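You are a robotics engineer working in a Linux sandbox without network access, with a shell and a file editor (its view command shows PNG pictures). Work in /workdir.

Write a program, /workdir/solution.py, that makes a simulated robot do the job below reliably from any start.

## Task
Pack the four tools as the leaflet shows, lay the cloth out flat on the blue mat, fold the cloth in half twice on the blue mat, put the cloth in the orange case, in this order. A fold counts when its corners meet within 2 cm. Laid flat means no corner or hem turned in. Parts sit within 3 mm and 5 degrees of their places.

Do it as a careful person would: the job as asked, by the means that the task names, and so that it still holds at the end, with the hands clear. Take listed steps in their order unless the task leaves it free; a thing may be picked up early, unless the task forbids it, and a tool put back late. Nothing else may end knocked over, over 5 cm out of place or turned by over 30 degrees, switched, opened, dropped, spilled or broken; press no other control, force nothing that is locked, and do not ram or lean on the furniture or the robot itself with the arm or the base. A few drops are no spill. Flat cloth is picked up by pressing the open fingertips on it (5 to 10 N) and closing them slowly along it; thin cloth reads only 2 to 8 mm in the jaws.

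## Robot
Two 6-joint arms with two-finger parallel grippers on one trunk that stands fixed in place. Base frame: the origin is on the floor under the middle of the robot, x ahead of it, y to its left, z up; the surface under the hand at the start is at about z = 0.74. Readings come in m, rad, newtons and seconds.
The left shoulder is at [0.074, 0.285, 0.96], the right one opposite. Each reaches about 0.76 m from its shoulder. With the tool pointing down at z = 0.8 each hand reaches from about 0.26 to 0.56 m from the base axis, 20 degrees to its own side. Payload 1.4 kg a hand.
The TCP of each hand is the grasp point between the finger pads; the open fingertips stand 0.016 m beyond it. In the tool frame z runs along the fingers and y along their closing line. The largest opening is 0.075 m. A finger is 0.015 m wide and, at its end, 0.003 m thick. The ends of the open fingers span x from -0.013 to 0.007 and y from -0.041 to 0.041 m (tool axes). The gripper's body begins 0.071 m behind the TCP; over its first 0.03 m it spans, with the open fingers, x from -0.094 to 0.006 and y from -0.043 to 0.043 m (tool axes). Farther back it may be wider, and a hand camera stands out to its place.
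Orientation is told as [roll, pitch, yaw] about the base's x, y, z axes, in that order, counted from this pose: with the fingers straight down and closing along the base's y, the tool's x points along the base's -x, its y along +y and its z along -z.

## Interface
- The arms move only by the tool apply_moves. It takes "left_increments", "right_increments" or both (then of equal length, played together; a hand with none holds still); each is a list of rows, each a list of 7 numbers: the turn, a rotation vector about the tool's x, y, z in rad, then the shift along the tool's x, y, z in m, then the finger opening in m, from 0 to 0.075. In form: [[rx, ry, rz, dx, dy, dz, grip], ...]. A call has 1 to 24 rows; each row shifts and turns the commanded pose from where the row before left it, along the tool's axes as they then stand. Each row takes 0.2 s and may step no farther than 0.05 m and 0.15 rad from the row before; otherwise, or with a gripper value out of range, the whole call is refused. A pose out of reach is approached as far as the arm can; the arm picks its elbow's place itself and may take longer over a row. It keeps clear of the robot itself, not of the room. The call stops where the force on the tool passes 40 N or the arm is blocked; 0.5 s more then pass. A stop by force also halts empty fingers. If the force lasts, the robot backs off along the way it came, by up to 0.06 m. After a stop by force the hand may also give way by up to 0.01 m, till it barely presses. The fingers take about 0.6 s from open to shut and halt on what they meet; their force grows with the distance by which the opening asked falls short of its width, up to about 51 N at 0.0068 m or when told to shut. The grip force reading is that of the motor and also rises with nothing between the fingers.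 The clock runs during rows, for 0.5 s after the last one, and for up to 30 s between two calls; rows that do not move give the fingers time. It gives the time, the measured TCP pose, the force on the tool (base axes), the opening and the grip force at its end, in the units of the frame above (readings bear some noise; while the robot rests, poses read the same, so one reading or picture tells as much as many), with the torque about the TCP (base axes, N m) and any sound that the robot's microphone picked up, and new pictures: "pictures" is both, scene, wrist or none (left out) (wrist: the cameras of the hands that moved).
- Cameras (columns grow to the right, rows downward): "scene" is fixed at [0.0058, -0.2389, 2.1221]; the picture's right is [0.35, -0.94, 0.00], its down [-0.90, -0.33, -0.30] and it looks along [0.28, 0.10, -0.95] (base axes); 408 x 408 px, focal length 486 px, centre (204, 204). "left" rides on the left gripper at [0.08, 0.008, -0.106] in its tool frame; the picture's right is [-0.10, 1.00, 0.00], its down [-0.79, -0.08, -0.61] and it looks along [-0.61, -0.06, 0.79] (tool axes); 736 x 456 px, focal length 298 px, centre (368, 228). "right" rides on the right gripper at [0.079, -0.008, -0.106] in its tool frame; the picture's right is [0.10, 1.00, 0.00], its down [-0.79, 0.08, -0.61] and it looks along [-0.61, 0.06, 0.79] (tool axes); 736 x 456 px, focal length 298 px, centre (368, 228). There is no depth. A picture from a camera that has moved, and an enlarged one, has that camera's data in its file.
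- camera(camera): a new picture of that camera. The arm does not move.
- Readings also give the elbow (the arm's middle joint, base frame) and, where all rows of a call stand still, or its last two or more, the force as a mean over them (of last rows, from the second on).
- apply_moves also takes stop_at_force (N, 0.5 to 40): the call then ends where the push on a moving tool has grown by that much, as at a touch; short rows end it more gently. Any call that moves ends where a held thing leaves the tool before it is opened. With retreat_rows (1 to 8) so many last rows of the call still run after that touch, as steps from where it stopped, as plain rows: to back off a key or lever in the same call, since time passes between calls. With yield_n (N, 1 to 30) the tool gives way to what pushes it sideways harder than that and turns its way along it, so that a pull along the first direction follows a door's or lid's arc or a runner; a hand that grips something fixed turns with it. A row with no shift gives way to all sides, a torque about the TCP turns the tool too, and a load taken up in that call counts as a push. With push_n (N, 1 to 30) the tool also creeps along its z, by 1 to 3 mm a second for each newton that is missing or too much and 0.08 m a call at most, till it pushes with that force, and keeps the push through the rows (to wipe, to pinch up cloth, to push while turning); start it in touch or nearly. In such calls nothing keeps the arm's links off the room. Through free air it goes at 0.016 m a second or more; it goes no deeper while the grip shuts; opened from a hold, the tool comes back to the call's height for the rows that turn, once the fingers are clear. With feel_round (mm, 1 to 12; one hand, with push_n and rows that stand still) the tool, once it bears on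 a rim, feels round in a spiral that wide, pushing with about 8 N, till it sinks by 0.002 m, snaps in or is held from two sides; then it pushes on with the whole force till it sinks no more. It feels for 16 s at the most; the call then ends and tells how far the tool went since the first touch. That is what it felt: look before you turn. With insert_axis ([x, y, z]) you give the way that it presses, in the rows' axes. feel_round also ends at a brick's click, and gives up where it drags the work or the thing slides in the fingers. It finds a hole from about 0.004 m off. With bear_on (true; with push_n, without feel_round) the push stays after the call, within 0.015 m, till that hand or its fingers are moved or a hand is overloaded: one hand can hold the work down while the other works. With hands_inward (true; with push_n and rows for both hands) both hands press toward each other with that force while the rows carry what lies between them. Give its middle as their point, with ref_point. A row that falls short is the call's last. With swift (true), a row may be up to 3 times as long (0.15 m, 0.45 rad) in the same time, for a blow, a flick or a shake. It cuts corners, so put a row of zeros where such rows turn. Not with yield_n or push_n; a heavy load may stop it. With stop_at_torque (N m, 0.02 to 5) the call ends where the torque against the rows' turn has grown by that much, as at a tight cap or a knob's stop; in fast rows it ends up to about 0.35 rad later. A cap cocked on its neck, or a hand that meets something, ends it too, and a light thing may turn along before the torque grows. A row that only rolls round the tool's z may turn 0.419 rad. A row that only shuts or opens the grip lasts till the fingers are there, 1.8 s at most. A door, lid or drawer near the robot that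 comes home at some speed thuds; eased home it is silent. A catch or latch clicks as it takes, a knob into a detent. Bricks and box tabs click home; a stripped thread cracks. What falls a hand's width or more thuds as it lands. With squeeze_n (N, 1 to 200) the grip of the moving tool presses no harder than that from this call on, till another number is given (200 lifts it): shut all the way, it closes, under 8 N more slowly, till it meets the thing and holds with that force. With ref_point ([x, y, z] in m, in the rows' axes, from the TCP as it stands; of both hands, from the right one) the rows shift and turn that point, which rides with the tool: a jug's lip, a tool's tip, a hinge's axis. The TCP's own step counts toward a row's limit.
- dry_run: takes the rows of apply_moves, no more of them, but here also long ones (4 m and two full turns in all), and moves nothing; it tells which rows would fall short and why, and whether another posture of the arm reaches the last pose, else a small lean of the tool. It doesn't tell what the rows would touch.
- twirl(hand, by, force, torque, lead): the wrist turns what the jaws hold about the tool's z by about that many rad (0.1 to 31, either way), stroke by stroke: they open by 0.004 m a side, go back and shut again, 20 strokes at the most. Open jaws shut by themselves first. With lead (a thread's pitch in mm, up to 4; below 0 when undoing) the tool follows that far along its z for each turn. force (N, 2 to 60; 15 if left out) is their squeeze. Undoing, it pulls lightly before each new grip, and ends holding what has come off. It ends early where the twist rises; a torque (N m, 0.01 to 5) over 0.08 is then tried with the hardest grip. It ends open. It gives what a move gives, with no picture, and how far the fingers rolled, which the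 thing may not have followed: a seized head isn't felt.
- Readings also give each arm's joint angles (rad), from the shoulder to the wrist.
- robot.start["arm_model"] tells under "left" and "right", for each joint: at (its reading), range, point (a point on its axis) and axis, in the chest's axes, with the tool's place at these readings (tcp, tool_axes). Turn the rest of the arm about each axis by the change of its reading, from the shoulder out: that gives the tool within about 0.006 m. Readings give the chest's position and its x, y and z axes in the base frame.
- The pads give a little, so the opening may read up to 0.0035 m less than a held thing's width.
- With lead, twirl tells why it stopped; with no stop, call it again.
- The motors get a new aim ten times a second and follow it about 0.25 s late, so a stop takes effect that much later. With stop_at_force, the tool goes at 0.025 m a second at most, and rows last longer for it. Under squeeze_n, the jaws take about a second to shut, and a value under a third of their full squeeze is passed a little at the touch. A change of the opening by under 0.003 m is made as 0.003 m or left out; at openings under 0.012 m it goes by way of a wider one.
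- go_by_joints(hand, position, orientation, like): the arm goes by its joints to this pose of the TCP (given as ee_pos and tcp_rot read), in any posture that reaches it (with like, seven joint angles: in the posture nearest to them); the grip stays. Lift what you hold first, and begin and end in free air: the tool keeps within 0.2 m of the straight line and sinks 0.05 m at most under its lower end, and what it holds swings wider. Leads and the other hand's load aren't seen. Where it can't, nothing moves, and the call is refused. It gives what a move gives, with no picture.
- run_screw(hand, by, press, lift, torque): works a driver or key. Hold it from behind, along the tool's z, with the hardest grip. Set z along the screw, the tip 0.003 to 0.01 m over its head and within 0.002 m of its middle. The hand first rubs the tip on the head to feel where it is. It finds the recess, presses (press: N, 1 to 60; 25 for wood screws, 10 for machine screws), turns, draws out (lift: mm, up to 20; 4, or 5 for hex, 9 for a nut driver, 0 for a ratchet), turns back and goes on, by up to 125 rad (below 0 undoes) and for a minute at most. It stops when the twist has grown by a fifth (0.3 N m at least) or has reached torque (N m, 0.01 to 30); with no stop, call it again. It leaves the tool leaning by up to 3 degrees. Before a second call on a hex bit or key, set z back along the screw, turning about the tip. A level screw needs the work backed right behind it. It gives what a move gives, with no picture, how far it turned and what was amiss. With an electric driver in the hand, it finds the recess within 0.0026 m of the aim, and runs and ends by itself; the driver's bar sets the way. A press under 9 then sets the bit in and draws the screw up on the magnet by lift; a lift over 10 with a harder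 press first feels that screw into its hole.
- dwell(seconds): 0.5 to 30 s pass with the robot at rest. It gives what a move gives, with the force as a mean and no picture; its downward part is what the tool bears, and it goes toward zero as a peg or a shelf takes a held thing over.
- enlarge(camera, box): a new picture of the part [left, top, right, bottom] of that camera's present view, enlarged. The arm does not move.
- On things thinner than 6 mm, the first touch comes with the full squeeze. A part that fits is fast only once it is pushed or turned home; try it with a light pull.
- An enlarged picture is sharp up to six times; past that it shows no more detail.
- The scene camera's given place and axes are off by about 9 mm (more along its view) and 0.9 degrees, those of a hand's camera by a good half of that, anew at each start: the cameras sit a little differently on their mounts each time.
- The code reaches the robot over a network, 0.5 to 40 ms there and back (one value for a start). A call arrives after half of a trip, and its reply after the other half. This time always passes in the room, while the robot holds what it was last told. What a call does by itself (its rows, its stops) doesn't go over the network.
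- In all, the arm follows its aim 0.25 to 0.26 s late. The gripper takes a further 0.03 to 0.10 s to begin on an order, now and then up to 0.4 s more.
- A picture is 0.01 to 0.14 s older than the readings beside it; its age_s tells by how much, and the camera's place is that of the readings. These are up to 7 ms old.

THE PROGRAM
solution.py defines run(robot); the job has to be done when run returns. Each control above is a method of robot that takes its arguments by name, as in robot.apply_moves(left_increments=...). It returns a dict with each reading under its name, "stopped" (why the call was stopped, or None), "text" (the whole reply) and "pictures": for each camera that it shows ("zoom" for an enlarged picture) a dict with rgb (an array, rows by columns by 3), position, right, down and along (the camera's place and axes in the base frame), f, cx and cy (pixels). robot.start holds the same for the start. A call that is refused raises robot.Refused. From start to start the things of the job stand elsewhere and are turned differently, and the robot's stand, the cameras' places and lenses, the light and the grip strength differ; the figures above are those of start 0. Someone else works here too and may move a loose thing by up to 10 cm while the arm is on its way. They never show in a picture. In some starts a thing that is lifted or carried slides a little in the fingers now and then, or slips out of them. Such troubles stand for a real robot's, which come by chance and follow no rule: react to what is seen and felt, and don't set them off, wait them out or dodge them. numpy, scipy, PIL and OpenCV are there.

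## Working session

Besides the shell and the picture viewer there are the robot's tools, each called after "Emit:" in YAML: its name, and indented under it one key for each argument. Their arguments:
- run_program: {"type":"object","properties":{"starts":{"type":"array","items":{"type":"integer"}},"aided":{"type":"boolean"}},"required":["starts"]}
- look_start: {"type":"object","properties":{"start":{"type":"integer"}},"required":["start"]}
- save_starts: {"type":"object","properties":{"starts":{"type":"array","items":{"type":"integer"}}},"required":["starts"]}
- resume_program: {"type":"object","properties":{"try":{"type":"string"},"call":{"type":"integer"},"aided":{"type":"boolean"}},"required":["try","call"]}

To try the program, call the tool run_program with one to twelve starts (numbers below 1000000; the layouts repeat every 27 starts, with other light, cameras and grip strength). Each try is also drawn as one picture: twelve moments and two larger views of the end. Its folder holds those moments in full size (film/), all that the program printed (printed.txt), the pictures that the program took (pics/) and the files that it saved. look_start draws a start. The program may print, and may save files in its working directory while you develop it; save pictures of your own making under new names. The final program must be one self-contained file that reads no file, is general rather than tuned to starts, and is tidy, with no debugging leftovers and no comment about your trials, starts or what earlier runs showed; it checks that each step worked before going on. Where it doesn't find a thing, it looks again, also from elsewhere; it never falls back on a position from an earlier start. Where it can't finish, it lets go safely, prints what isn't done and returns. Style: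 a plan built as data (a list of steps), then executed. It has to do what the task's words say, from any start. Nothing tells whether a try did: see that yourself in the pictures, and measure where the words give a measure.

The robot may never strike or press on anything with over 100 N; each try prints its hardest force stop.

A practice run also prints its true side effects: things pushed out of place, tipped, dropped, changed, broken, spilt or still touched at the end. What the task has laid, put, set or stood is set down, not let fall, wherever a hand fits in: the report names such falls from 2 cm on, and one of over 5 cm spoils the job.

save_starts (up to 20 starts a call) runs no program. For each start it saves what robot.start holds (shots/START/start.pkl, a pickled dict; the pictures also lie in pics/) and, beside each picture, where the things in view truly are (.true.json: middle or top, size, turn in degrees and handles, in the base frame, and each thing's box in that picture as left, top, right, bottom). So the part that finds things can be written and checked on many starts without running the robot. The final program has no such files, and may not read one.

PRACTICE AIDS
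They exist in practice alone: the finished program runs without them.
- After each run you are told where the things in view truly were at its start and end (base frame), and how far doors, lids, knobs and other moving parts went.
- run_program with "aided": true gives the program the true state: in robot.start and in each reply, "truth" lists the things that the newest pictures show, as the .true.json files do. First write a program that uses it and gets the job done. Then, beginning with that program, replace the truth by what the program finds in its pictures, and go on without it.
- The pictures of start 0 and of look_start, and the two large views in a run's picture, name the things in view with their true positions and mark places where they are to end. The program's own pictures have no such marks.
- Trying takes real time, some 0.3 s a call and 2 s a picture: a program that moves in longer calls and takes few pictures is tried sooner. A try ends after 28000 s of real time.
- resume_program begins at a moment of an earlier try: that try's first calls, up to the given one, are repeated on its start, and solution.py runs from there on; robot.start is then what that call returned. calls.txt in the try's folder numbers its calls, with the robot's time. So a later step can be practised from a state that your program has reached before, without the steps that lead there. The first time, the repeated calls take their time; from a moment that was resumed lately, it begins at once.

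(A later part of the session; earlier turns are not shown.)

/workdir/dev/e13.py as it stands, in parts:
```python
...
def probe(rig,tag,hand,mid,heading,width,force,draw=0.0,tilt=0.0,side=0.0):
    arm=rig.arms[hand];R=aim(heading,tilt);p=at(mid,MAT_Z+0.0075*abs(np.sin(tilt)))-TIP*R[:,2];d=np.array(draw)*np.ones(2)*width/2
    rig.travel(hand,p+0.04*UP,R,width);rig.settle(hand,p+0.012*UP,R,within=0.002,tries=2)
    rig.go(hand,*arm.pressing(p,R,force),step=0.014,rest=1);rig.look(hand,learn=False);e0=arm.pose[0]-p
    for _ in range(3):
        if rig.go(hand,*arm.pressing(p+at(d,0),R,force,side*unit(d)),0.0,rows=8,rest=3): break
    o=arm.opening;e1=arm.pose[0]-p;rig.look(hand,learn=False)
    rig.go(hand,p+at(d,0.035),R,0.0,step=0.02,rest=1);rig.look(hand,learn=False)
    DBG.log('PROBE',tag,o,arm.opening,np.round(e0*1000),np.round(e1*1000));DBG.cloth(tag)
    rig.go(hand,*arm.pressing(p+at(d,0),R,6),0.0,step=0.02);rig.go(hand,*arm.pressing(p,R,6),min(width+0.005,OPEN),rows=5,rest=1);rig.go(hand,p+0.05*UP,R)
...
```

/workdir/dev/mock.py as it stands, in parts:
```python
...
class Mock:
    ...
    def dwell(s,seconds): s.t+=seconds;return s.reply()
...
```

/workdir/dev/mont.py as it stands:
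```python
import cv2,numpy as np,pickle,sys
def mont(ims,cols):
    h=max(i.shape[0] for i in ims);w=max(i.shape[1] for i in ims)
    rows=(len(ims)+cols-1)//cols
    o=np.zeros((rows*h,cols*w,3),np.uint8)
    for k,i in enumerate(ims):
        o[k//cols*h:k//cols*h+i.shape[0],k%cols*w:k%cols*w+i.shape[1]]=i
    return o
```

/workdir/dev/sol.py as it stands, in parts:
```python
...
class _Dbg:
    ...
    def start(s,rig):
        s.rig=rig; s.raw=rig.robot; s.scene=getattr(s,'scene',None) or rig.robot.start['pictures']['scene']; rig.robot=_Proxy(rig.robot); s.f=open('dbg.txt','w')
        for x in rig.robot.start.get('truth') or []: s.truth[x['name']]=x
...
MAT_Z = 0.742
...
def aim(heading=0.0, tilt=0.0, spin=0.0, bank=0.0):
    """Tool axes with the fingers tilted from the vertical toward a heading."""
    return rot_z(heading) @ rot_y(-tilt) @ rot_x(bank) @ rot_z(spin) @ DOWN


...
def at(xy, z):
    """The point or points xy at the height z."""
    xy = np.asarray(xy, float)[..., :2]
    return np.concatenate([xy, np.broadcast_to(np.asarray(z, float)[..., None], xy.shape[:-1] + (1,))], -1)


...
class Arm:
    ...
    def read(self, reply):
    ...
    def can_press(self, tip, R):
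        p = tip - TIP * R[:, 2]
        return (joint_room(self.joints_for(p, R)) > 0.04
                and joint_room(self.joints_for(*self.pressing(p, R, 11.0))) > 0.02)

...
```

```bash
cd /workdir/dev; cat src/60_sheet.py src/70_cloth.py
```

```text
# ------------------------------------------------------- the cloth's outline

CLOTH = 0.308


class Corner:
    """A convex point of the cloth's outline; its flaw is below one if it looks like a free corner."""

    def __init__(self, sheet, index):
        self.index, self.point = index, sheet.rim[index]
        self.stretches = [sheet.stretch(index, way) for way in (1, -1)]
        self.lengths = [norm(stretch[-1] - stretch[0]) for stretch in self.stretches]
        self.inward = unit(sum(unit(sheet.walk(index, way, 0.03)[-1] - self.point) for way in (1, -1)))
        fits = [self.fitted([sheet.walk(index, way, reach)[3:] for way in (1, -1)]) for reach in (0.045, 0.08)]
        self.flaw, self.angle, self.apex = min(fits, key=lambda fit: fit[0])

    def fitted(self, arms):
        ways = np.array([unit(arm[len(arm) // 2:].mean(0) - arm[:len(arm) // 2].mean(0)) for arm in arms])
        angle = np.arccos(np.clip(ways[0] @ ways[1], -1, 1))
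        gaps = [normal @ (arm.mean(0) - self.point) for normal, arm in zip(left_of(ways), arms)]
        apex = self.point + np.linalg.lstsq(left_of(ways), gaps, rcond=0.1)[0]
        bluntness = (self.point - apex) @ self.inward
        flaws = (angle - np.pi / 2) / 0.4, max(bluntness - 0.003, 0) / 0.008, max(0.06 - min(self.lengths), 0) / 0.03
        return np.linalg.norm(flaws), angle, apex


class Sheet:
    """The patch of the table that the cloth covers in all of some views; its rim runs anticlockwise."""

    CELL, RIM_STEP = 0.0015, 0.002
    ORIGIN, CELLS = np.array([0.15, -0.62]), (920, 420)

    def __init__(self, views, level=MAT_Z + 0.002):
        rows, columns = np.indices(self.CELLS)
        grid = at(self.ORIGIN + self.CELL * np.dstack([columns, rows]), level)
        cloth, self.bare = np.zeros(self.CELLS, bool), np.zeros(self.CELLS, bool)
        for view in views:
            pixels = view.pixels(grid)
            inside = ((pixels > 1) & (pixels < view.size - 2)).all(-1)
            pixels = pixels[inside]
            free, yellow = view.free(pixels), is_cloth(view.rgb)
            cloth[inside] |= free & (view.sample(yellow, pixels) > 0.5)
            self.bare[inside] |= free & (view.sample(~yellow & ~is_yellowish(view.rgb), pixels) > 0.5)
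        found = patches(grown(grown(cloth & ~self.bare, -1), 1), 0.002 / self.CELL ** 2)
        if not found:
            raise Trouble("the cloth is not in view")
        self.views, self.mask = views, ndimage.binary_fill_holes(found[0])
        self.area = self.mask.sum() * self.CELL ** 2
        inside, outside = (cv2.distanceTransform(m.astype(np.uint8), cv2.DIST_L2, 5) for m in (self.mask, ~self.mask))
        self.depths = (inside - outside) * self.CELL
        self.hidden = self.spots(grown(self.mask, 3) & grown(~cloth & ~self.bare & ~self.mask, -1))
        rim = ndimage.gaussian_filter1d(outline(self.mask)[0][::-1] * self.CELL + self.ORIGIN, 1.2, 0, mode="wrap")
        run = np.r_[0, np.cumsum(norm(np.diff(rim, axis=0)))]
        self.rim = np.array([np.interp(np.arange(0, run[-1], self.RIM_STEP), run, x) for x in rim.T]).T
        self.middle = self.spots(self.mask).mean(0)
        DBG.dump("sheet", dict(rim=self.rim, views=[getattr(v, "n", 0) for v in views], hidden=self.hidden))  #dbg

    def spots(self, mask):
        return self.ORIGIN + self.CELL * np.argwhere(mask)[:, ::-1]

    def depth(self, points):
        """How far points lie inside the rim."""
        cells = (np.asarray(points) - self.ORIGIN) / self.CELL
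        return ndimage.map_coordinates(self.depths, [cells[..., 1], cells[..., 0]], order=1, mode="nearest")

    def walk(self, index, way, length):
        return self.rim[(index + way * np.arange(int(length / self.RIM_STEP))) % len(self.rim)]

    def stretch(self, index, way):
        """The rim from a point on, for as long as it runs straight."""
        points = self.walk(index, way, 1.25 * CLOTH)
        offsets = points - points[0]
        chords = unit(offsets)
        strays = np.abs(np.tril(left_of(chords) @ offsets.T)).max(1)
        bent = np.flatnonzero(strays > 0.008 + 0.03 * norm(offsets))
        if not len(bent):
            return points
        last = np.abs(offsets[:bent[0]] @ left_of(chords[bent[0]])).argmax()
        return points[:max(last, bent[0] - 20, 2) + 1]

    def corners(self):
        back, ahead = (unit(np.roll(self.rim, k, 0) - self.rim) for k in (9, -9))
        turn = np.arctan2((left_of(-back) * ahead).sum(1), (-back * ahead).sum(1))
        peaks = (turn == ndimage.maximum_filter1d(turn, 21, mode="wrap")) & (turn > 0.6)
        return [Corner(self, index) for index in np.flatnonzero(peaks)]

    def footing(self, tips, sideways, reach=0.03):
        """The least shift that puts fingertips, lying along sideways, wholly on the cloth."""
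        ends = np.vstack([tips + 0.007 * sideways, tips - 0.007 * sideways])
        shifts = box(*[np.arange(-reach, reach + 1e-6, 0.002)] * 2, (0,))[:, :2]
        depth = self.depth(ends + shifts[:, None]).min(1)
        return shifts[(norm(shifts) + 6 * np.maximum(0.006 - depth, 0)).argmin()]

    def frame(self):
        """The corners of the least rectangle around the rim, anticlockwise from the near right one."""
        points = cv2.boxPoints(cv2.minAreaRect((self.rim * 1000).astype(np.float32))) / 1000.0
        offsets = points - points.mean(0)
        return points[np.argsort(np.arctan2(offsets[:, 1], offsets[:, 0]))]

    def differs(self, view, near, radius=0.06):
        """Whether a new view shows the cloth elsewhere around a spot."""
        points = near + box(*[np.linspace(-radius, radius, 25)] * 2, (0,))[:, :2]
        depth, pixels = self.depth(points), view.pixels(at(points, MAT_Z))
        inside = view.free(pixels) & (depth > 0.006)
        return (inside & (view.sample(is_cloth(view.rgb), pixels) < 0.5)).sum() > max(5, 0.2 * inside.sum())


# ------------------------------------------------------- handling the cloth

HEM, INSET = 0.008, 0.014
PHI = [0.0]
PINCH_TRIES = ((0.040, 8.5), (0.048, 10.0), (0.058, 10.0))


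class Pinch:
    """A place to take the cloth, closing along a line give or take play.

    From a side, the outer finger stands just inside spot and does all the closing; else spot is their middle.
    """

    def __init__(self, hand, spot, closing, wide_side, from_side=False, play=0.6):
        self.hand, self.spot, self.closing, self.wide_side = hand, spot, closing, wide_side
        self.from_side, self.play = from_side, play

    def poses(self, rig, sheet, width, **options):
        """Poses with both open fingertips on the cloth, and the postures for them, the best first."""
        choices = [(abs(turn) + 0.7 * abs(tilt) - 0.5 * along(heading) @ self.wide_side, heading + turn, tilt)
                   for heading in bearing(self.closing) + np.array([-np.pi, np.pi]) / 2
                   for turn in np.linspace(-1, 1, 9) * self.play for tilt in np.arange(-7, 8) * 0.08]
        middle = self.spot + self.from_side * self.closing * (width / 2 + HEM)
        for _, heading, tilt in sorted(choices):
            R = aim(heading, tilt)
            if joint_room(rig.arms[self.hand].joints_for(at(middle, MAT_Z) - TIP * R[:, 2], R)) < 0:
                continue
            tips = middle + np.outer([-0.5, 0.5], R[:2, 1]) * (width + 0.003)
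            tip = at(middle + sheet.footing(tips, along(heading), 0.024 if self.from_side else 0.01),
                     MAT_Z + 0.0075 * abs(np.sin(tilt)))
            if not all(rig.arms[self.hand].can_press(p, R) for p in (tip, tip + self.draw(R, width))):
                continue
            postures = [rig.fits(self.hand, p - TIP * R[:, 2], R, width, gap=0.006, slack=0.04, **options)
                        for p in (tip, tip + 0.04 * UP, tip + self.draw(R, width))]
            if all(q is not None for q in postures):
                yield tip - TIP * R[:, 2], R, postures[0]

    def draw(self, R, width):
        """The hand's shift while it closes, which leaves the inner finger and the cloth under it at rest."""
        return self.from_side * np.sign(R[:2, 1] @ self.closing) * R[:, 1] * width / 2


def plan_pinches(rig, sheet, pinches):
    """Poses for one pinch, or for two at once, by hand; None if there are none."""
    width = PINCH_TRIES[0][0]
    first = pinches[0]
    for p, R, q in itertools.islice(first.poses(rig, sheet, width, skip=tuple(x.hand for x in pinches[1:])), 0, 40, 13):
        if len(pinches) == 1:
            return {first.hand: (p, R)}
        for other_p, other_R, _ in pinches[1].poses(rig, sheet, width, other_q=q):
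            return {first.hand: (p, R), pinches[1].hand: (other_p, other_R)}
    return None


def take_cloth(rig, sheet, pinches, poses=None, least=0.0006):
    """Pinch the cloth and lift it a little. Gives, by hand, the spot of the cloth that the fingertips hold."""
    poses = poses or plan_pinches(rig, sheet, pinches)
    if poses is None:
        raise Trouble("the cloth lies where the hands cannot pinch it")
    pinches, held = {pinch.hand: pinch for pinch in pinches}, {}
    for attempt, (width, force) in enumerate(PINCH_TRIES):
        if attempt:
            found = {hand: next(pinches[hand].poses(rig, sheet, width), None) for hand in poses}
            if not all(found.values()):
                break
            poses = {hand: pose[:2] for hand, pose in found.items()}
        rig.gather({hand: (p + 0.04 * UP, R, width) for hand, (p, R) in poses.items()})
        for hand, (p, R) in poses.items():
            if sheet.differs(rig.look(hand, learn=False), p[:2]):
                raise Trouble("the cloth has been moved")
        ends = {hand: (p + pinches[hand].draw(R, width), R) for hand, (p, R) in poses.items()}
        rig.trace([{hand: (p + 0.004 * UP, R, None) for hand, (p, R) in poses.items()},
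                   {hand: (*rig.arms[hand].pressing(p, R, force), None) for hand, (p, R) in poses.items()}],
                  step=0.014, rest=1)
        DBG.log("pressed", {h: np.round((rig.arms[h].pose[0] - poses[h][0]) * 1000).tolist() for h in poses})  #dbg
        shut = {hand: (*rig.arms[hand].pressing(p, R, force), 0.0) for hand, (p, R) in ends.items()}
        for _ in range(3):
            if rig.move(shut, rows=7, rest=3):
                break
        DBG.log("shut", {h: (rig.arms[h].opening, np.round((rig.arms[h].pose[0] - ends[h][0]) * 1000).tolist()) for h in poses})  #dbg
        tips = {hand: rig.arms[hand].tip[:2] for hand in poses}
        for _ in range(2):
            if rig.move({hand: (*rig.arms[hand].leaned(p + TIP * R[:, 2] + 0.025 * UP, R, 0.02), 0.0)
                         for hand, (p, R) in ends.items()}, step=0.02, rest=1):
                break
        DBG.log("PINCH", attempt, {h: (rig.arms[h].opening, pinches[h].from_side, round(np.degrees(bearing(-R[:2, 0]))), round(np.degrees(np.arccos(-R[2, 2]))), np.round(p[:2], 3).tolist()) for h, (p, R) in poses.items()})  #dbg
        held.update({hand: tips[hand] for hand in poses if rig.arms[hand].opening > least})
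        poses = {hand: pose for hand, pose in poses.items() if hand not in held}
        if not poses:
            return held
    raise Trouble("the cloth could not be pinched")


def carry_cloth(rig, stops, step=0.035, **options):
    """Take the cloth through stops, each giving a hand its fingertips' place and the axes it should keep near."""
    goals = []
    for stop in stops:
        gap, poses = rig.poses_apart(stop)
        if gap < 0.006: DBG.log("tight", round(gap, 3), {h: np.round(g[0], 3).tolist() for h, g in poses.items()})  #dbg
        if gap < -0.012:
            raise Trouble("no room to carry the cloth")
        goals.append({hand: (*pose, None) for hand, pose in poses.items()})
    for _ in range(3):
        done = rig.trace(goals, step, **options)
        if not all(rig.arms[hand].holds_cloth for hand in stops[0]):
            raise Trouble("the cloth slipped out of the fingers")
        if done:
            return
        gaps = [sum(norm(p - rig.arms[hand].pose[0]) for hand, (p, _, _) in goal.items()) for goal in goals]
        goals = goals[min(int(np.argmin(gaps)) + 1, len(goals) - 1):]
    raise Trouble("the arms were stopped while they carried the cloth")


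def topple_ridge(rig, hands, outward):
    """Open so that the inner finger stays and then brushes the pinched ridge over."""
    stops = []
    for shift, rise in ((0.02, 0.0), (0.045, 0.006), (0.05, 0.06)):
        stops.append({hand: (*rig.arms[hand].leaned(rig.arms[hand].tip + at(shift * outward, rise),
                                                    rig.arms[hand].pose[1]), 0.04) for hand in hands})
    rig.move(stops[0], rows=4, rest=1)
    rig.trace(stops[1:], step=0.018)
    DBG.cloth("released")  #dbg


def press_hem_flat(rig, way, width=0.046, force=6.0):
    """Set the pinched corners down pointing outward, press them, and open while drawing them outward."""
    stops = [{}, {}, {}]
    for hand, arm in rig.arms.items():
        outward = np.array([way * np.cos(PHI[0]), SIDE[hand] * np.sin(PHI[0])])
        tip = at(arm.tip[:2] - 0.012 * outward + [0.015 * way * np.sin(PHI[0]) ** 2, 0], MAT_Z)
        end = tip + at((width / 2 + 0.015 + 0.01 * np.cos(PHI[0])) * outward, 0.0)
        heading = bearing(-arm.pose[1][:2, 0])
        heading += wrap(bearing(outward) + np.pi / 2 - heading, np.pi)
        choices = [aim(heading, tilt) for tilt in sorted(np.arange(-7, 8) * 0.08, key=abs)]
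        choices += [arm.leaned(end, aim(heading), slack)[1] for slack in (0.1, 0.2, 0.3)]
        R = next((R for R in choices if arm.can_press(tip, R) and arm.can_press(end + at(0.015 * outward, 0.0), R)
                  and rig.fits(hand, end - TIP * R[:, 2], R, width, gap=0.005, slack=0.0, skip=(OTHER[hand],)) is not None), choices[-1])
        stops[0][hand] = (*arm.pressing(tip - TIP * R[:, 2], R, force), 0.0)
        stops[1][hand] = (*arm.pressing(end - TIP * R[:, 2], R, force, 2.0 * outward), width)
        stops[2][hand] = (*arm.leaned(end + 0.06 * UP, R), width)
    rig.move(stops[0], step=0.012, rest=1)
    DBG.cloth("pressed")  #dbg
    rig.move(stops[1], rows=8, rest=2)
    for hand in SIDE: rig.look(hand, learn=False)  #dbg
    rig.move(stops[2], step=0.025)
    DBG.cloth("released")  #dbg


def draw_edge(rig, sheet, ends, stroke, force=6.5):
    """Press on both ends of an edge, which has the cloth on its left, and draw it outward."""
    ahead = unit(ends[1] - ends[0])
    outward = -left_of(ahead)
    spots = [end - 0.02 * outward + way * 0.025 * ahead for end, way in zip(ends, (1, -1))]
    hands = ("right", "left")[::1 if ahead[1] > 0 else -1]
    touches = [Pinch(hand, spot + stroke * outward * (outward[0] > 0), outward, way * ahead, play=1.0) for hand, spot, way in zip(hands, spots, (1, -1))]
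    axes = {}
    for t in touches:
        for heading, tilt in sorted(itertools.product(bearing(t.wide_side) + np.linspace(-1.6, 1.6, 9), np.arange(0, 0.6, 0.08)), key=lambda c: c[1] + 0.3 * abs(c[0] - bearing(t.wide_side))):
            R = aim(heading, tilt)
            spot = spots[hands.index(t.hand)]
            if all(rig.fits(t.hand, at(spot + u * (stroke + 0.01) * outward, MAT_Z) - TIP * R[:, 2], R, 0.0, gap=0.006, slack=0.04, skip=(OTHER[t.hand],)) is not None for u in (0, 1)):
                axes[t.hand] = R
                break
    poses = {hand: (at(spot, MAT_Z) - TIP * axes[hand][:, 2], axes[hand]) for hand, spot in zip(hands, spots)}
    rig.gather({hand: (p + 0.04 * UP, R, 0.0) for hand, (p, R) in poses.items()})
    rig.trace([{hand: (p + 0.004 * UP, R, None) for hand, (p, R) in poses.items()},
               {hand: (*rig.arms[hand].pressing(p, R, force), None) for hand, (p, R) in poses.items()}], step=0.014, rest=1)
    before = {hand: rig.arms[hand].tip for hand in hands}
    shift = at((stroke + 0.01) * outward, 0.0)
    rig.move({hand: (*rig.arms[hand].pressing(p + shift, R, force), None) for hand, (p, R) in poses.items()}, step=0.01, rest=2)
    DBG.log("drew", {h: np.round((rig.arms[h].tip - before[h]) * 1000).tolist() for h in hands})  #dbg
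    for hand in SIDE: rig.look(hand, learn=False)  #dbg
    rig.move({hand: (*rig.arms[hand].leaned(rig.arms[hand].tip + 0.05 * UP, R), None) for hand, (p, R) in poses.items()}, step=0.025)
    DBG.cloth("drawn")  #dbg


def put_cloth_down(rig):
    """Lower whatever the hands still hold of the cloth onto the mat and let go."""
    for hand, arm in rig.arms.items():
        if arm.holds_cloth:
            near_mat = np.clip(arm.tip[:2], rig.mat[:2] - [0.08, 0.12], rig.mat[:2] + [0.12, 0.2])
            stops = np.linspace(arm.tip, at(near_mat if arm.tip[2] > 0.82 else arm.tip, MAT_Z + 0.02), 5)[1:]
            if not rig.arms[OTHER[hand]].holds_cloth and arm.tip[2] > 0.82:
                rig.park(OTHER[hand])
            rig.trace([{hand: (*arm.leaned(tip, aim(bearing(-arm.pose[1][:2, 0]))), None)} for tip in stops])
            rig.go(hand, grip=0.03, rest=1)
            rig.go(hand, *arm.leaned(arm.tip + 0.07 * UP, arm.pose[1]))


def complete_sheet(rig, views, hands):
    """The cloth's outline, with more views of whatever part of it is hidden."""
    sheet = Sheet(views)
    for _ in range(2):
        if len(sheet.hidden) < 12:
            break
        spots = at(sheet.hidden[::len(sheet.hidden) // 12], MAT_Z)
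        hand = min(hands, key=lambda h: norm(spots.mean(0) - shoulder(h)))
        sheet = Sheet(sheet.views + [rig.survey(hand, spots, (0.25, 0.45), upright=2)])
    return sheet


def watch_mat(rig):
    """The cloth's outline as both hands see it from above the mat's near side."""
    middle = 0.8 * rig.mat[1]
    rig.gather({hand: (*arm.leaned(np.array([0.31, middle + 0.115 * SIDE[hand], 1.0]), aim()), 0.0)
                for hand, arm in rig.arms.items()}, rest=1)
    views = [rig.look(hand) for hand in SIDE]
    try:
        return complete_sheet(rig, views, SIDE)
    except Trouble:
        return find_cloth(rig)


def find_cloth(rig):
    """Look for the cloth beside the mat and on it."""
    rig.park("right")
    for shift in ([0.0, 0.33], [0.0, 0.05], [0.1, 0.45], [-0.05, 0.55]):
        view = rig.survey("left", patch_of_table(rig.mat[:2] + shift, 0.15, 0.17), (0.3, 0.5), upright=2)
        try:
            rough = Sheet([view])
        except Trouble:
            continue
        spots = at(rough.rim[::len(rough.rim) // 20], MAT_Z)
        return complete_sheet(rig, [view, rig.survey("left", spots, (0.3, 0.5), upright=2, away_from=[view.p])], ["left"])
    raise Trouble("the cloth is nowhere to be seen")


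def patch_of_table(middle, half_x, half_y):
    spots = at(middle, MAT_Z) + box(np.linspace(-half_x, half_x, 5), np.linspace(-half_y, half_y, 5), (0,))
    return spots[spots[:, 0] > 0.19]


def cloth_site(rig):
    """Where the open cloth's middle should be: on the mat, and in reach of both hands."""
    play = MAT_HALF - CLOTH / 2 - 0.014
    return np.clip([0.41, max(0.0, rig.mat[1] + 0.02 - max(rig.mat[1], 0) / 2)], rig.mat[:2] - play, rig.mat[:2] + play)


def hang_and_lay(rig, span, depth, end, way):
    """Stretch the cloth between the hands, let it hang free, and draw it along x till the hands are at end."""
    tips = {hand: arm.tip for hand, arm in rig.arms.items()}
    middle, line = (tips["left"] + tips["right"]) / 2, (tips["left"] - tips["right"])[:2]
    turn = wrap(np.pi / 2 - bearing(line))
    axes = {hand: arm.pose[1] for hand, arm in rig.arms.items()}
    headings = {hand: bearing(-R[:2, 0]) for hand, R in axes.items()}
    start = np.clip(end[0] - way * (depth + 0.06), 0.235, rig.mat[0] + 0.21)
    top = MAT_Z + depth + 0.045

    def stop(point, share):
        across = along(bearing(line) + share * turn) * (norm(line) + share * (span - norm(line))) / 2
        return {hand: (point + SIDE[hand] * at(across, 0.0), aim(headings[hand] + share * turn)) for hand in SIDE}

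    hung = np.array([start, end[1], top])
    rising = [stop(at(middle + (hung - middle) * u ** 2, middle[2] + (top - middle[2]) * np.sin(u * np.pi / 2)),
                   min(1.0, 1.3 * u)) for u in np.linspace(0.1, 1, 8)]
    carry_cloth(rig, rising, rest=3)
    DBG.cloth("hung")  #dbg
    run = abs(end[0] - start)
    falling = [stop(np.array([start + way * x, end[1], MAT_Z + z]), 1.0) for x, z in (
        (0.0, depth + 0.02), (0.3 * run, 0.72 * depth), (0.6 * run, 0.36 * depth), (0.87 * run, 0.03), (run, 0.024))]
    carry_cloth(rig, falling, step=0.03)
    DBG.cloth("laid")  #dbg


def draw_out(rig, sheet, tried):
    """Hang the cloth from a tip and draw it out: a corner trails. Take the edge there too and lay the cloth spread."""
    rig.park("right")
    tips = sorted(sheet.corners(), key=lambda c: min(c.flaw, 0.9 + 0.5 * c.angle) - 8 * norm(c.point - sheet.middle)
                  + sum(norm(c.point - spot) < 0.03 for spot in tried))
    for tip in tips:
        pinch = Pinch("left", tip.point + 0.02 * tip.inward, left_of(tip.inward), -tip.inward, play=1.4)
        poses = plan_pinches(rig, sheet, [pinch])
        if poses:
            break
    else:
        raise Trouble("no tip of the cloth is in reach")
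    tried.append(tip.point)
    take_cloth(rig, sheet, [pinch], poses)
    left = rig.arms["left"]
    x, y = max(rig.mat[0] - 0.04, 0.36), max(rig.mat[1] - 0.1, -0.05)
    heading = wrap(bearing(-left.pose[1][:2, 0]))
    stops = [((left.tip[0], left.tip[1], 0.86), heading), (((left.tip[0] + x) / 2, left.tip[1], 1.02), heading / 2),
             ((x, (left.tip[1] + y) / 2, 1.15), 0.0), ((x, y, 1.19), -0.3), ((x, y - 0.06, 1.18), -0.3)]
    carry_cloth(rig, [{"left": (tip, aim(heading))} for tip, heading in stops], rest=2)
    stops = [((x, y + 0.05, 1.12), 0.0), ((x, y + 0.2, 1.01), 0.5), ((x, y + 0.32, 0.87), 1.1), ((x, y + 0.41, 0.77), 1.5)]
    carry_cloth(rig, [{"left": (tip, aim(heading))} for tip, heading in stops])
    DBG.cloth("drawn")  #dbg

    patch = patch_of_table([x, y + 0.08], 0.09, 0.12)
    view = rig.survey("right", patch, (0.25, 0.45), upright=2)
    sheet = Sheet([view, rig.survey("right", patch, (0.25, 0.45), upright=2, away_from=[view.p])])
    tail = Corner(sheet, int(norm(sheet.rim - left.tip[:2]).argmax()))
    edge = max(tail.stretches, key=len)
    spot = edge[np.clip(len(edge) - 8, 20, 38)] if len(edge) > 20 else tail.point
    inward = unit(unit(left.tip[:2] - spot) + left_of(unit(edge[-1] - edge[0])) * (1 if edge is tail.stretches[0] else -1))
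    spot = take_cloth(rig, sheet, [Pinch("right", spot + 0.02 * inward, left_of(inward), -inward, play=1.4)])["right"]
    site = cloth_site(rig)
    span = min(norm(left.tip - at(spot, MAT_Z)), 0.38)
    DBG.log("span", span)  #dbg
    hang_and_lay(rig, span, 0.25, np.array([0.315, rig.mat[1] + 0.04]), -1)
    topple_ridge(rig, SIDE, np.array([-1.0, 0.0]))
    return np.array([1.0, 0.0])


def hem_pinches(ends, at_corners):
    """The ways to share out the ends of an edge, which has the cloth on its left, between the hands."""
    ahead = unit(ends[1] - ends[0])
    inward, c, s = left_of(ahead), np.cos(PHI[0]), np.sin(PHI[0])
    spots = [end + way * ahead * (INSET * c * 0.8 + 0.003 * c * c + (0.0 if at_corner else 0.01)) + inward * (INSET * s * 0.8 + 0.003 * s * s)
             for end, at_corner, way in zip(ends, at_corners, (1, -1))]
    shares = [(("right", "left"), -1), (("left", "right"), 1)][::1 if ahead[1] > 0 else -1]
    return [sorted((Pinch(hand, spot, c * inward + s * way * ahead, facing * inward + 0.5 * way * ahead, from_side=True)
                    for hand, spot, way in zip(hands, spots, (1, -1))), key=lambda pinch: -pinch.spot[0])
            for hands, facing in shares[:1 if abs(ahead[1]) > 0.6 else 2]]


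def free_edges(sheet, trailing):
    """Straight stretches from free corners, likeliest to be a whole edge first: (ends, which are corners)."""
    corners = sheet.corners()
    hindmost = (sheet.rim @ trailing).max()
    edges = []
    for corner in (c for c in corners if c.flaw < 1.8):
        for way, stretch, length in zip((1, -1), corner.stretches, corner.lengths):
            other = min(corners, key=lambda c: norm(c.point - stretch[-1]))
            whole = norm(other.point - stretch[-1]) < 0.03 and other.flaw < 1.5 and length > 0.25
            end = other.point if whole else stretch[min(len(stretch), int(CLOTH / sheet.RIM_STEP)) - 1]
            behind = [hindmost - point @ trailing for point in (corner.point, end)]
            worth = min(length, CLOTH) + 0.03 * whole - 0.03 * corner.flaw - 0.7 * behind[0] - 0.15 * behind[1]
            if 0.14 < length < 1.12 * CLOTH:
                edges.append((worth, [corner.point, end][::way], [True, whole][::way]))
    return [edge[1:] for edge in sorted(edges, key=lambda edge: -edge[0]) if edge[0] > 0.03]


def lay_by_edge(rig, sheet, trailing):
    """Lift the cloth by both ends of an edge and lay it on its site. Gives the side that trailed, or None."""
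    for ends, at_corners in free_edges(sheet, trailing)[:5]:
        for pinches in hem_pinches(ends, at_corners):
            poses = plan_pinches(rig, sheet, pinches)
            if poses is None:
                continue
            DBG.log("edge", np.round(ends, 3).tolist(), at_corners)  #dbg
            held = take_cloth(rig, sheet, pinches, poses)
            line, inward = held["left"] - held["right"], left_of(unit(ends[1] - ends[0]))
            way = np.sign(left_of(line) @ inward)
            hem = 0.015 + 0.033 * np.cos(PHI[0])
            span = norm(line) + 0.014 + all(at_corners) * np.clip(CLOTH - 0.005 - norm(ends[1] - ends[0]), 0, 0.02)
            DBG.log("hem", round(np.degrees(PHI[0])), way, round(span, 3))  #dbg
            hang_and_lay(rig, span, CLOTH - hem, cloth_site(rig) + [way * (CLOTH / 2 - hem - 0.012), 0], way)
            press_hem_flat(rig, way)
            return np.array([-way, 0.0])
    return None


def lies_flat(rig, sheet):
    """Whether the outline is the whole square, on the mat and turned like it."""
    frame = sheet.frame()
    sides = np.roll(frame, -1, 0) - frame
    gaps = [norm(sheet.rim - corner).min() for corner in frame]
    dents = [-sheet.depth(np.linspace(a, a + side, 21)[2:-2]).min() for a, side in zip(frame, sides)]
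    spill = (np.abs(place((0, 0, -rig.mat[2]), sheet.rim - rig.mat[:2])) - MAT_HALF).max()
    DBG.log("flat?", np.round(norm(sides[:2]), 3), np.round(gaps, 3), np.round(dents, 3), round(sheet.area / CLOTH ** 2, 3), round(spill, 3), round(bearing(sides[0]), 2))  #dbg
    return (norm(sides).min() > 0.97 * CLOTH and max(gaps) < 0.02 and max(dents) < 0.02
            and sheet.area > 0.95 * CLOTH ** 2 and spill < 0.003 and abs(wrap(bearing(sides[0]), np.pi / 2)) < 0.2)


def flatten(rig, sheet=None, trailing=None):
    tried = []
    sheet = sheet or find_cloth(rig)
    for _ in range(10):
        if lies_flat(rig, sheet):
            return sheet
        try:
            trailing = None if trailing is None else lay_by_edge(rig, sheet, trailing)
            if trailing is None:
                trailing = draw_out(rig, sheet, tried)
        except Trouble as trouble:
            DBG.log("TROUBLE", trouble)  #dbg
            put_cloth_down(rig)
        sheet = watch_mat(rig)
        DBG.checkpoint(sheet_views=[v.n for v in sheet.views], trailing=trailing)  #dbg
    raise Trouble("the cloth does not lie flat")


def lift_and_lay(rig, held, depth, ends, way, floor=MAT_Z + 0.008):
    """Lift the cloth by a ridge till it hangs free, and draw it out along way till the hands are at ends."""
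    axes = {hand: aim(bearing(-rig.arms[hand].pose[1][:2, 0])) for hand in held}
    starts = {hand: ends[hand] - way * (depth + 0.06) for hand in held}
    top = MAT_Z + depth + 0.035
    carry_cloth(rig, [{hand: (at(held[hand] + u * (starts[hand] - held[hand]), z), axes[hand]) for hand in held}
                      for u, z in ((0, MAT_Z + depth / 2), (0, top), (1, top))], step=0.025, rest=3)
    DBG.cloth("hung")  #dbg
    for hand in SIDE: rig.look(hand, learn=False)  #dbg
    carry_cloth(rig, [{hand: (at(starts[hand] + u * (ends[hand] - starts[hand]), floor + z), axes[hand]) for hand in held}
                      for u, z in ((0, depth + 0.01), (0.4, 0.5 * depth), (0.8, 0.005), (1, 0))], step=0.02)
    for hand in SIDE: rig.look(hand, learn=False)  #dbg
    DBG.cloth("laid")  #dbg
    topple_ridge(rig, held, way)


def fold_once(rig, sheet):
    frame = sheet.frame()
    middles = {"right": frame[:2].mean(0), "left": frame[2:].mean(0)}
    across = unit(middles["left"] - middles["right"])
    pinches = [Pinch(hand, middles[hand] - SIDE[hand] * (INSET + 0.004) * across, left_of(across),
                     -SIDE[hand] * across, play=0.15) for hand in SIDE]
    held = take_cloth(rig, sheet, pinches)
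    span, site = norm(held["left"] - held["right"]) + 0.004, cloth_site(rig)
    ends = {hand: np.array([0.47, site[1] + SIDE[hand] * span / 2]) for hand in SIDE}
    lift_and_lay(rig, held, CLOTH / 2 - 0.015, ends, np.array([1.0, 0.0]))
    return watch_mat(rig)


def fold_again(rig, sheet):
    frame = sheet.frame()
    across = unit(frame[2:].mean(0) - frame[:2].mean(0))
    rig.park("left")
    held = take_cloth(rig, sheet, [Pinch("right", frame.mean(0), across, -left_of(across), play=0.1)])
    lift_and_lay(rig, held, CLOTH / 2 - 0.015, {"right": np.array([0.41, rig.mat[1] - 0.09])}, np.array([0.0, -1.0]),
                 MAT_Z + 0.012)
    return watch_mat(rig)
```

```bash
cd /workdir/dev; cat x0.py mock.py tools.py build.py
```

```text
import glob as _glob
def cached(rig,robot):
    for f in sorted(_glob.glob('/workdir/runs/*/calib*.pkl'))[::-1]+_glob.glob('/workdir/runs/011_start*/state0028.pkl'):
        st=_thaw(_pickle.load(open(f,'rb')))
        if np.allclose(st['scene']['position'],robot.start['pictures']['scene']['position']):
            for h,a in rig.arms.items():
                for k in('model','spread','sightings'): setattr(a,k,st['arms'][h][k])
            rig.mat=st['rig']['mat'];DBG.truth.update({**st['truth'],**DBG.truth});return True
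def find_state(robot):
    best=None
    for f in sorted(_glob.glob('/workdir/runs/*/state*.pkl'))[::-1][:600]:
        st=_pickle.load(open(f,'rb'))
        d=sum(norm(st['arms'][h]['reading'][0]-robot.start[h+'_ee_pos']) for h in SIDE)+abs(st.get('t',robot.start['time_s'])-robot.start['time_s'])*0.002
        if d<0.003 and (best is None or d<best[0]): best=d,f
    print(best[1][-32:]);return DBG.resume(robot,best[1])
def resync(rig):
    for h,a in rig.arms.items():
        p,R=a.reading;r=rig.robot.go_by_joints(hand=h,position=[float(x) for x in p],orientation=[float(x) for x in Rotation.from_matrix(R@DOWN).as_euler('xyz')]);a.command=(p,R);a.read(r)
def blocks(rig):
    T=DBG.truth;l=T['case leaflet'];rig.blocks['leaflet']=Block([*l['centre'][:2],np.radians(l['yaw']+90)],(0.0965,0.21),1.005,lean=0.4)
    rig.blocks['case']=Block([*T['service case']['centre'][:2],0],(0.143,0.106),0.776)
VIEWS=[[0.41, 0.04, 0.9, 0.27, 0.5, -0.08],[0.35, 0.15, 0.9, 1.16, 0.52, 0.67],[0.36, 0.34, 0.89, -0.09, -0.21, 0.6],[0.3, 0.19, 0.95, 1.44, -0.1, 0.42],[0.5, 0.26, 0.95, 0.73, 0.24, 0.95],[0.39, 0.3, 0.9, 1.43, 0.63, -0.62]]
def park0(rig,h): rig.go(h,[0.3,0.42*SIDE[h],1.0],aim(0.3*SIDE[h],0.3),by_joints=True)
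def calibrate0(rig,robot,hands=('right','left')):
    rig.mat=m=find_mat([View(robot.start['pictures'][c]) for c in('scene','left','right')])
    if DBG.truth: rig.mat=m=np.r_[DBG.truth['blue mat']['top'][:2],0]
    for h in SIDE: rig.look(h)
    park0(rig,'left')
    for h in hands:
        s=SIDE[h]
        for c in VIEWS:
            rig.go(h,[c[0]+0.5*(m[0]-0.41),m[1]*0.8+s*c[1],c[2]],aim(-s*c[3],c[4],-s*c[5]),by_joints=True,rest=1)
            rig.look(h)
        if h!=hands[-1]: park0(rig,h)
    DBG.dump('calib',dict(arms={h:vars(a) for h,a in rig.arms.items()},rig=dict(mat=rig.mat),truth=DBG.truth,scene=dict(position=DBG.scene['position'])))
"""Kinematic stand-in: perfect tracking, flat-shaded pictures. Only for catching slips in the code."""
import sys,os,pickle,glob,json,runpy,time,copy
import numpy as np,cv2
from scipy.spatial.transform import Rotation
import sol as S
def truths(n):
    T={}
    for f in glob.glob(f'/workdir/shots/{n}/pics/*.true.json'):
        j=json.load(open(f));j=j if isinstance(j,list) else j.get('things',j)
        for x in j: T[x['name']]=x
    m=T['blue mat']['top']
    T.setdefault('case leaflet',dict(name='case leaflet',centre=[m[0]+0.34,m[1],0.87],yaw=-90))
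    T.setdefault('service case',dict(name='service case',centre=[m[0]-0.035,m[1]-0.335,0.758],yaw=-90))
    return T
class Refused(Exception): pass
class Mock:
    Refused=Refused
    def __init__(s,n,aided=True):
        s.start=pickle.load(open(f'/workdir/shots/{n}/start.pkl','rb'));s.T=truths(n);s.t=0;s.aided=aided
        s.arm={h:S.Arm(h,s.start) for h in S.SIDE};s.cmd={h:s.arm[h].reading for h in S.SIDE};s.w={h:0.075 for h in S.SIDE};s.extra=None
        if aided: s.start['truth']=list(s.T.values())
    def pose(s,h):
        p,R=s.cmd[h];q=S.inverse(h,p,R);a=s.arm[h]
        for _ in range(4):
            tp,tR,pts,ax=a.true_pose(q);tip=tp+0.016*tR[:,2]
            if tip[2]>=0.7415: break
            J=np.cross(ax,tip-pts)[:,2];q=q+J/S.STIFFNESS*(0.742-tip[2])/(J*J/S.STIFFNESS).sum()
        return S.forward(h,q)[:2]
    def reply(s):
        r=dict(stopped=None,time_s=s.t,text='',pictures={})
        if s.aided: r['truth']=list(s.T.values())
        for h in s.cmd:
            p,R=s.pose(h);q=S.inverse(h,p,R)
            r.update({h+'_ee_pos':list(p),h+'_tcp_rot':list(Rotation.from_matrix(R@S.DOWN).as_euler('xyz')),h+'_contact_force':[0,0,0],h+'_opening':max(s.w[h],0.002),h+'_grip_force':0,h+'_wrist_torque':[0,0,0],h+'_joint angles':list(np.insert(q,2,0))})
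        return r
    def apply_moves(s,left_increments=None,right_increments=None,**k):
        if left_increments and right_increments: assert len(left_increments)==len(right_increments)
        f=3 if k.get('swift') else 1
        for h,rows in(('left',left_increments),('right',right_increments)):
            if rows is None: continue
            assert 1<=len(rows)<=24;json.dumps(rows);json.dumps(k)
            for r in rows:
                assert S.norm(np.array(r[:3]))<=0.15*f and S.norm(np.array(r[3:6]))<=0.05*f and 0<=r[6]<=0.075,r
                p,R=s.cmd[h];s.cmd[h]=(p+R@r[3:6],R@S.exp_rot(r[:3]));s.w[h]=r[6]
                if S.joint_room(S.inverse(h,*s.cmd[h]))<-0.01: print('MOCK: out of reach',h,np.round(s.cmd[h][0],3))
        s.cloth()
        s.t+=0.5+0.2*len(left_increments or right_increments)
        return s.reply()
    def cloth(s):
        r=s.reply();[a.read(r) for a in s.arm.values()];tip={h:s.arm[h].tip for h in S.SIDE};st=s.__dict__.setdefault('held',{})
        if 'cloth' not in s.T: return
        def put(c): s.T['cloth']=dict(s.T['cloth'],own_corners=S.at(np.array(c),0.744).tolist())
        C=np.array(s.T['cloth']['own_corners'])[:,:2];gone=[h for h in st if s.w[h]>0]
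        for h in S.SIDE:
            if s.w[h]==0 and tip[h][2]<0.76 and h not in st: st[h]=[tip[h],0]
            if h in st: st[h][1]=max(st[h][1],tip[h][2]);s.top=max(getattr(s,'top',0),tip[h][2])
        if list(st)==['left'] and s.w['left']==0 and st['left'][1]>1.1 and tip['left'][2]<0.8: put(tip['left'][:2]+[[0,0],[0.06,-0.33],[0,-0.39],[-0.06,-0.33]])
        if gone:
            mid=sum(tip[h] for h in gone)[:2]/len(gone);d=mid-sum(st[h][0] for h in gone)[:2]/len(gone);lo,hi=C.min(0),C.max(0);c=(lo+hi)/2
            if len(gone)==2 and st['left'][1]>1.1: put(mid+[[-0.02,0.2],[-0.02,-0.2],[0.18,0],[0.18,0.001]])
            elif len(gone)==2 and st['left'][1]>1.0: put(mid+S.rectangle([0.15,0.15])+[0.135 if mid[0]<0.4 else -0.135,0]);s.stage=0
            elif (hi-lo).max()>0.2:
                put(mid+[-0.075,0]+S.rectangle([0.075,0.15]) if len(gone)==2 else mid+[0,0.075]+S.rectangle([0.075,0.075]))
            else: put(np.array(s.T['service case']['centre'][:2])+[-0.037,0]+S.rectangle([0.075,0.075]))
            st.clear()
    def go_by_joints(s,hand,position,orientation):
        s.cmd[hand]=(np.array(position),Rotation.from_euler('xyz',orientation).as_matrix()@S.DOWN);return s.reply()
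    def dwell(s,seconds): s.t+=seconds;return s.reply()
    def render(s,h,win=None):
        if h=='scene': return s.start['pictures']['scene']
        a=s.arm[h];a.read(s.reply());p,R,_=a.camera(a.q,a.travel);f,cx,cy=297.6,368,228
        if win is not None: k=736/(win[2]-win[0]);f,cx,cy=f*k,(cx-win[0])*k,(cy-win[1])*k
        pic=dict(rgb=np.full((456,736,3),150,np.uint8),f=f,cx=cx,cy=cy,position=p,right=R[:,0],down=R[:,1],along=R[:,2]);v=S.View(pic,1.0);im=pic['rgb']
        im[v.shadow([S.at(S.rectangle(S.MAT_HALF)+s.T['blue mat']['top'][:2],S.MAT_Z)])]=(40,90,160)
        if 'cloth' in s.T: im[v.shadow([np.array(s.T['cloth']['own_corners'])])]=(200,180,40)
        if s.extra: s.extra(v,im)
        im[v.shadow(a.solids(False))]=50
        return pic
    def camera(s,camera): return dict(pictures={camera:s.render(camera)})
    def enlarge(s,camera,box): return dict(pictures={'zoom':s.render(camera,box)})
def mock_of(n):
    if ':' not in n: return Mock(int(n))
    r,c=n.split(':');m=Mock(int(r.split('start')[1]));st=pickle.load(open(f'/workdir/runs/{r}/state{int(c):04d}.pkl','rb'));m.T.update(st['truth'])
    for h,d in st['arms'].items(): m.cmd[h]=d['command'];m.w[h]=d['grip'];m.arm[h].model=d['model'];m.start[h+'_ee_pos']=d['reading'][0]
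    m.start['time_s']=m.t=st.get('t',0);m.start['truth']=list(m.T.values());return m
if __name__=='__main__':
    os.makedirs('/tmp/mock',exist_ok=True);os.chdir('/tmp/mock')
    for n in sys.argv[1:]:
        for f in glob.glob('/tmp/mock/*'): os.remove(f)
        t=time.time();m=mock_of(n);runpy.run_path('/workdir/solution.py')['run'](m);print(n,'sim',round(m.t),'cpu',round(time.time()-t))
import glob,pickle,json,os,re,sys
from sol import *
from mont import mont
np.set_printoptions(precision=3,suppress=True,linewidth=160)
def rundir(r): return r if r.startswith('/') else '/workdir/runs/'+r.replace('_s','_start').replace('starttart','start')
def picfile(run,n):
    ns=viewnums(run);f=sorted(glob.glob(f'{rundir(run)}/pics/*.png'),key=lambda x:int(os.path.basename(x).split('_')[0]));return f[len(f)-len(ns)+ns.index(n)]
def viewnums(run): return sorted(int(x[-8:-4]) for x in glob.glob(f'{rundir(run)}/v????.pkl'))
def raw(run,n): return cv2.imread(picfile(run,n))
def getview(run,n):
    d=pickle.load(open(f'{rundir(run)}/v{n:04d}.pkl','rb'));f=picfile(run,n);j=json.load(open(f[:-4]+'.json'));j['rgb']=cv2.imread(f)[:,:,::-1]
    v=View(j,d['gain']);v.p,v.R=d['p'],d['R'];v.d=d;v.n=n
    return v
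def show(ims,cols,name='m1',scale=1):
    o=mont([np.clip(i,0,255).astype(np.uint8) for i in ims],cols)
    if scale!=1: o=cv2.resize(o,None,fx=scale,fy=scale,interpolation=cv2.INTER_AREA if scale<1 else cv2.INTER_CUBIC)
    cv2.imwrite(f'/workdir/dev/{name}.png',o)
def ortho(v,x0,x1,y0,y1,z,res):
    X,Y=np.meshgrid(np.arange(x1,x0,-res),np.arange(y1,y0,-res),indexing='ij')
    return v.sample(v.rgb,v.pixels(at(np.dstack([X,Y]),z)))[...,::-1].copy()
def fit(im,w=736,h=456):
    s=min(w/im.shape[1],h/im.shape[0]);im=cv2.resize(im,None,fx=s,fy=s,interpolation=cv2.INTER_AREA if s<1 else cv2.INTER_CUBIC)
    return cv2.copyMakeBorder(im,0,max(0,h-im.shape[0]),0,max(0,w-im.shape[1]),0)[:h,:w]
def checkpoints(run): return sorted(int(x[-8:-4]) for x in glob.glob(f'{rundir(run)}/state????.pkl'))
def topview(run,n,c=None,half=0.26,res=0.0013,z=0.745):
    v=getview(run,n);t=v.d['truth'].get('cloth');c=v.d['mat'] if c is None else c
    im=np.ascontiguousarray(ortho(v,c[0]-half,c[0]+half,c[1]-half,c[1]+half,z,res))
    if t:
        for k,p in enumerate(t['own_corners']): u=(int((c[1]+half-p[1])/res),int((c[0]+half-p[0])/res));cv2.circle(im,u,2,(0,0,255),-1);cv2.putText(im,str(k),u,0,0.5,(0,0,255),1)
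    cv2.putText(im,f'{run[-7:]} {n}',(2,14),0,0.5,(255,255,255),1);return im
def log(run,pat='.',skip='register|travel|viewp|settle',w=190):
    for l in open(rundir(run)+'/dbg.txt').read().splitlines():
        if re.search(pat,l) and not re.search(skip,l):
            l=re.sub(r'\[(\d+) \d+s \d+r\]',r'\1',l).replace(', ',' ').replace("'",'').replace('stopped in row','').replace('; the commanded pose is now the measured one','');l=re.sub(r' +',' ',l);l=re.sub(r'(?<!\d)0\.','.',l);print(l[:w])
DBG.dump=lambda *a:None
DBG.log=lambda *a:None
def fullview(run,n):
    v=getview(run,n);d=v.d;h=d['hand'];sol=[]
    for k,((p,R),o) in d['poses'].items():
        sol+=[s@R.T+p for s in finger_solids(o)+HAND_BODY+HAND_CAMERA*(k!=h)]
    v.blocked=grown(v.shadow(sol+[PLATFORM]),v.f/45);return v
def drawsheet(run,S,n,c=None,half=0.26,res=0.0019,corners=True):
    c=S.middle if c is None else c;im=topview(run,n,c,half,res)
    px=lambda p:np.round(np.c_[(c[1]+half-np.atleast_2d(p)[:,1])/res,(c[0]+half-np.atleast_2d(p)[:,0])/res]).astype(np.int32)
    cv2.polylines(im,[px(S.rim)],True,(0,0,0),1)
    for u in px(S.hidden) if len(S.hidden) else []: cv2.circle(im,tuple(u),1,(255,0,255))
    for k in S.corners() if corners else []:
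        u=px(k.point)[0];good=k.flaw<1;cv2.circle(im,tuple(u),4,(0,255,0) if good else (255,255,255),1)
        if k.flaw<2: cv2.putText(im,f'{k.flaw:.1f}',tuple(u+[4,12]),0,0.4,(255,255,255),1)
        if good:
            for s in k.stretches: cv2.line(im,tuple(u),tuple(px(s[-1])[0]),(0,255,0),1)
    return im
def sheets(run): return sorted(int(x[-8:-4]) for x in glob.glob(f'{rundir(run)}/sheet????.pkl'))
def sheetpic(run,n,half=0.26,res=0.0019,k=-1):
    d=pickle.load(open(f'{rundir(run)}/sheet{n:04d}.pkl','rb'));V=[fullview(run,i) for i in d['views']]
    return drawsheet(run,Sheet(V),d['views'][k],half=half,res=res)
def finalsheets(run):
    S=sheets(run);C=checkpoints(run);return [S[0] if len(S)<2 or S[1]-S[0]>6 else S[1]]+[max(s for s in S if s<c) for c in C]
def seqpics(run,n=8,half=0.26,res=0.0024):
    ims=[]
    for s in finalsheets(run)[:n]:
        try: ims.append(sheetpic(run,s,half,res))
        except Exception as e: print(run,s,e)
    return ims+[ims[0]*0]*(n-len(ims))
def brief(run):
    o=[]
    for l in open(rundir(run)+'/dbg.txt'):
        if not l.startswith('['): continue
        n=l[1:].split()[0];l=l.split('] ',1)[-1].strip()
        if l.startswith('PINCH'): o.append('P'+''.join(m[0]+('+' if float(m[1])>0.0006 else '-') for m in re.findall(r"'(l|r)\w+': \(([\d.]+)",l)))
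        elif l.startswith('hem'): o.append(l[4:])
        elif l.startswith('span'): o.append(l[:9])
        elif l.startswith('TROUB'): o.append(l[8:].split('[')[0])
        elif l.startswith('checkp'): o.append(f'|{n}|')
        elif l.startswith('!!'): o.append('!'+('slip' if 'left the tool' in l else 'arm' if 'other arm' in l else 'far' if 'out of reach' in l else l[3:60]))
    print(run[-7:],' '.join(o))
import sys,glob,re
args=[a for a in sys.argv[1:] if not a.startswith('-')]
final='--final' in sys.argv
parts=[p for p in sorted(glob.glob('/workdir/dev/src/*.py')) if '05_dbg' not in p]
src=''.join(open(p).read() for p in parts)
if final: src=''.join(l for l in src.splitlines(True) if not l.rstrip().endswith('#dbg')).rstrip()+'\n'
else:
    src=src.replace('\nTABLE_Z =','\n'+open('/workdir/dev/src/05_dbg.py').read()+'\nTABLE_Z =',1)
    open('/workdir/dev/sol.py','w').write(src)
    for a in args: src+='\n'+open('/workdir/dev/'+a).read()
if not final and '--lib' not in sys.argv: src+='\nrun=_guard(run)\n'
compile(src,'solution.py','exec')
if '--lib' not in sys.argv: open('/workdir/solution.py','w').write(src)
```

```bash
cd /workdir/dev; python - <<'E'
import re
s=open('mock.py').read()
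if 'def dry_run' not in s:
    s=s.replace("    def dwell(s,seconds)","    def dry_run(s,**k): json.dumps(k);return dict(text='ok')\n    def dwell(s,seconds)")
    s=s.replace("    m.start['time_s']=m.t=st.get('t',0)","    if os.environ.get('RECT'): x0,x1,y0,y1=map(float,os.environ['RECT'].split(','));m.T['cloth']=dict(m.T['cloth'],own_corners=[[x0,y0,.744],[x1,y0,.744],[x1,y1,.744],[x0,y1,.744]])\n    m.start['time_s']=m.t=st.get('t',0)")
    s=s.replace("        if 'cloth' not in s.T: return","        if 'cloth' not in s.T or os.environ.get('RECT'): return")
    open('mock.py','w').write(s)
E
python build.py x0.py e13.py; python mock.py 21; RECT=0.325,0.48,-0.107,0.21 python mock.py 021_start18:214; grep PROBE /tmp/mock/dbg.txt; tail -3 /workdir/runs/021_start18/calls.txt; sed -n 211,217p /workdir/runs/021_start18/calls.txt
```

```text
21 sim 245 cpu 6
r/runs/021_start18/state0214.pkl
EXC Trouble("a pose is out of the right arm's reach") [70, 1534, 1519, 864]
021_start18:214 sim 399 cpu 1
[229 382s 1r] PROBE bulldoze open 0.002 0.002 [-1. -2.  0.] [39.  2.  0.]
[241 395s 1r] PROBE edge straddle 0.002 0.002 [-2. -2.  0.] [-2. -2.  0.]
230 392.8 s camera
231 392.8 s camera
232 394.0 s dwell
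211 368.9 s apply_moves
212 368.9 s camera
213 369.0 s camera
214 370.1 s dwell
215 372.1 s apply_moves
216 374.0 s apply_moves
217 374.0 s camera
```

```bash
cd /workdir/dev; python - <<'E'
s=open('e13.py').read()
s=s.replace("    arm=rig.arms[hand];R=aim(heading,tilt);","    arm=rig.arms[hand]\n    while not arm.can_press(at(mid,MAT_Z+0.04),aim(heading,tilt)) or not arm.can_press(at(mid,MAT_Z),aim(heading,tilt)): tilt+=0.05\n    R=aim(heading,tilt);")
open('e13.py','w').write(s)
E
python build.py x0.py e13.py; RECT=0.325,0.48,-0.107,0.21 python mock.py 021_start18:214; grep PROBE /tmp/mock/dbg.txt
```

```text
r/runs/021_start18/state0214.pkl
021_start18:214 sim 454 cpu 2
[229 382s 1r] PROBE bulldoze open 0.002 0.002 [-1. -2.  0.] [39.  2.  0.]
[241 395s 1r] PROBE edge straddle 0.002 0.002 [-2. -2.  0.] [-2. -2.  0.]
[253 407s 1r] PROBE crease 0.002 0.002 [-4. -4. -1.] [-4. -4. -1.]
[266 424s 1r] PROBE wide 0.002 0.002 [-2.  1.  0.] [-2.  1.  0.]
[278 436s 1r] PROBE hard 0.002 0.002 [-10.   5.   1.] [-10.   5.   1.]
[290 447s 1r] PROBE bulldoze end 0.002 0.002 [-2.  1.  0.] [  2. -36.   0.]
```

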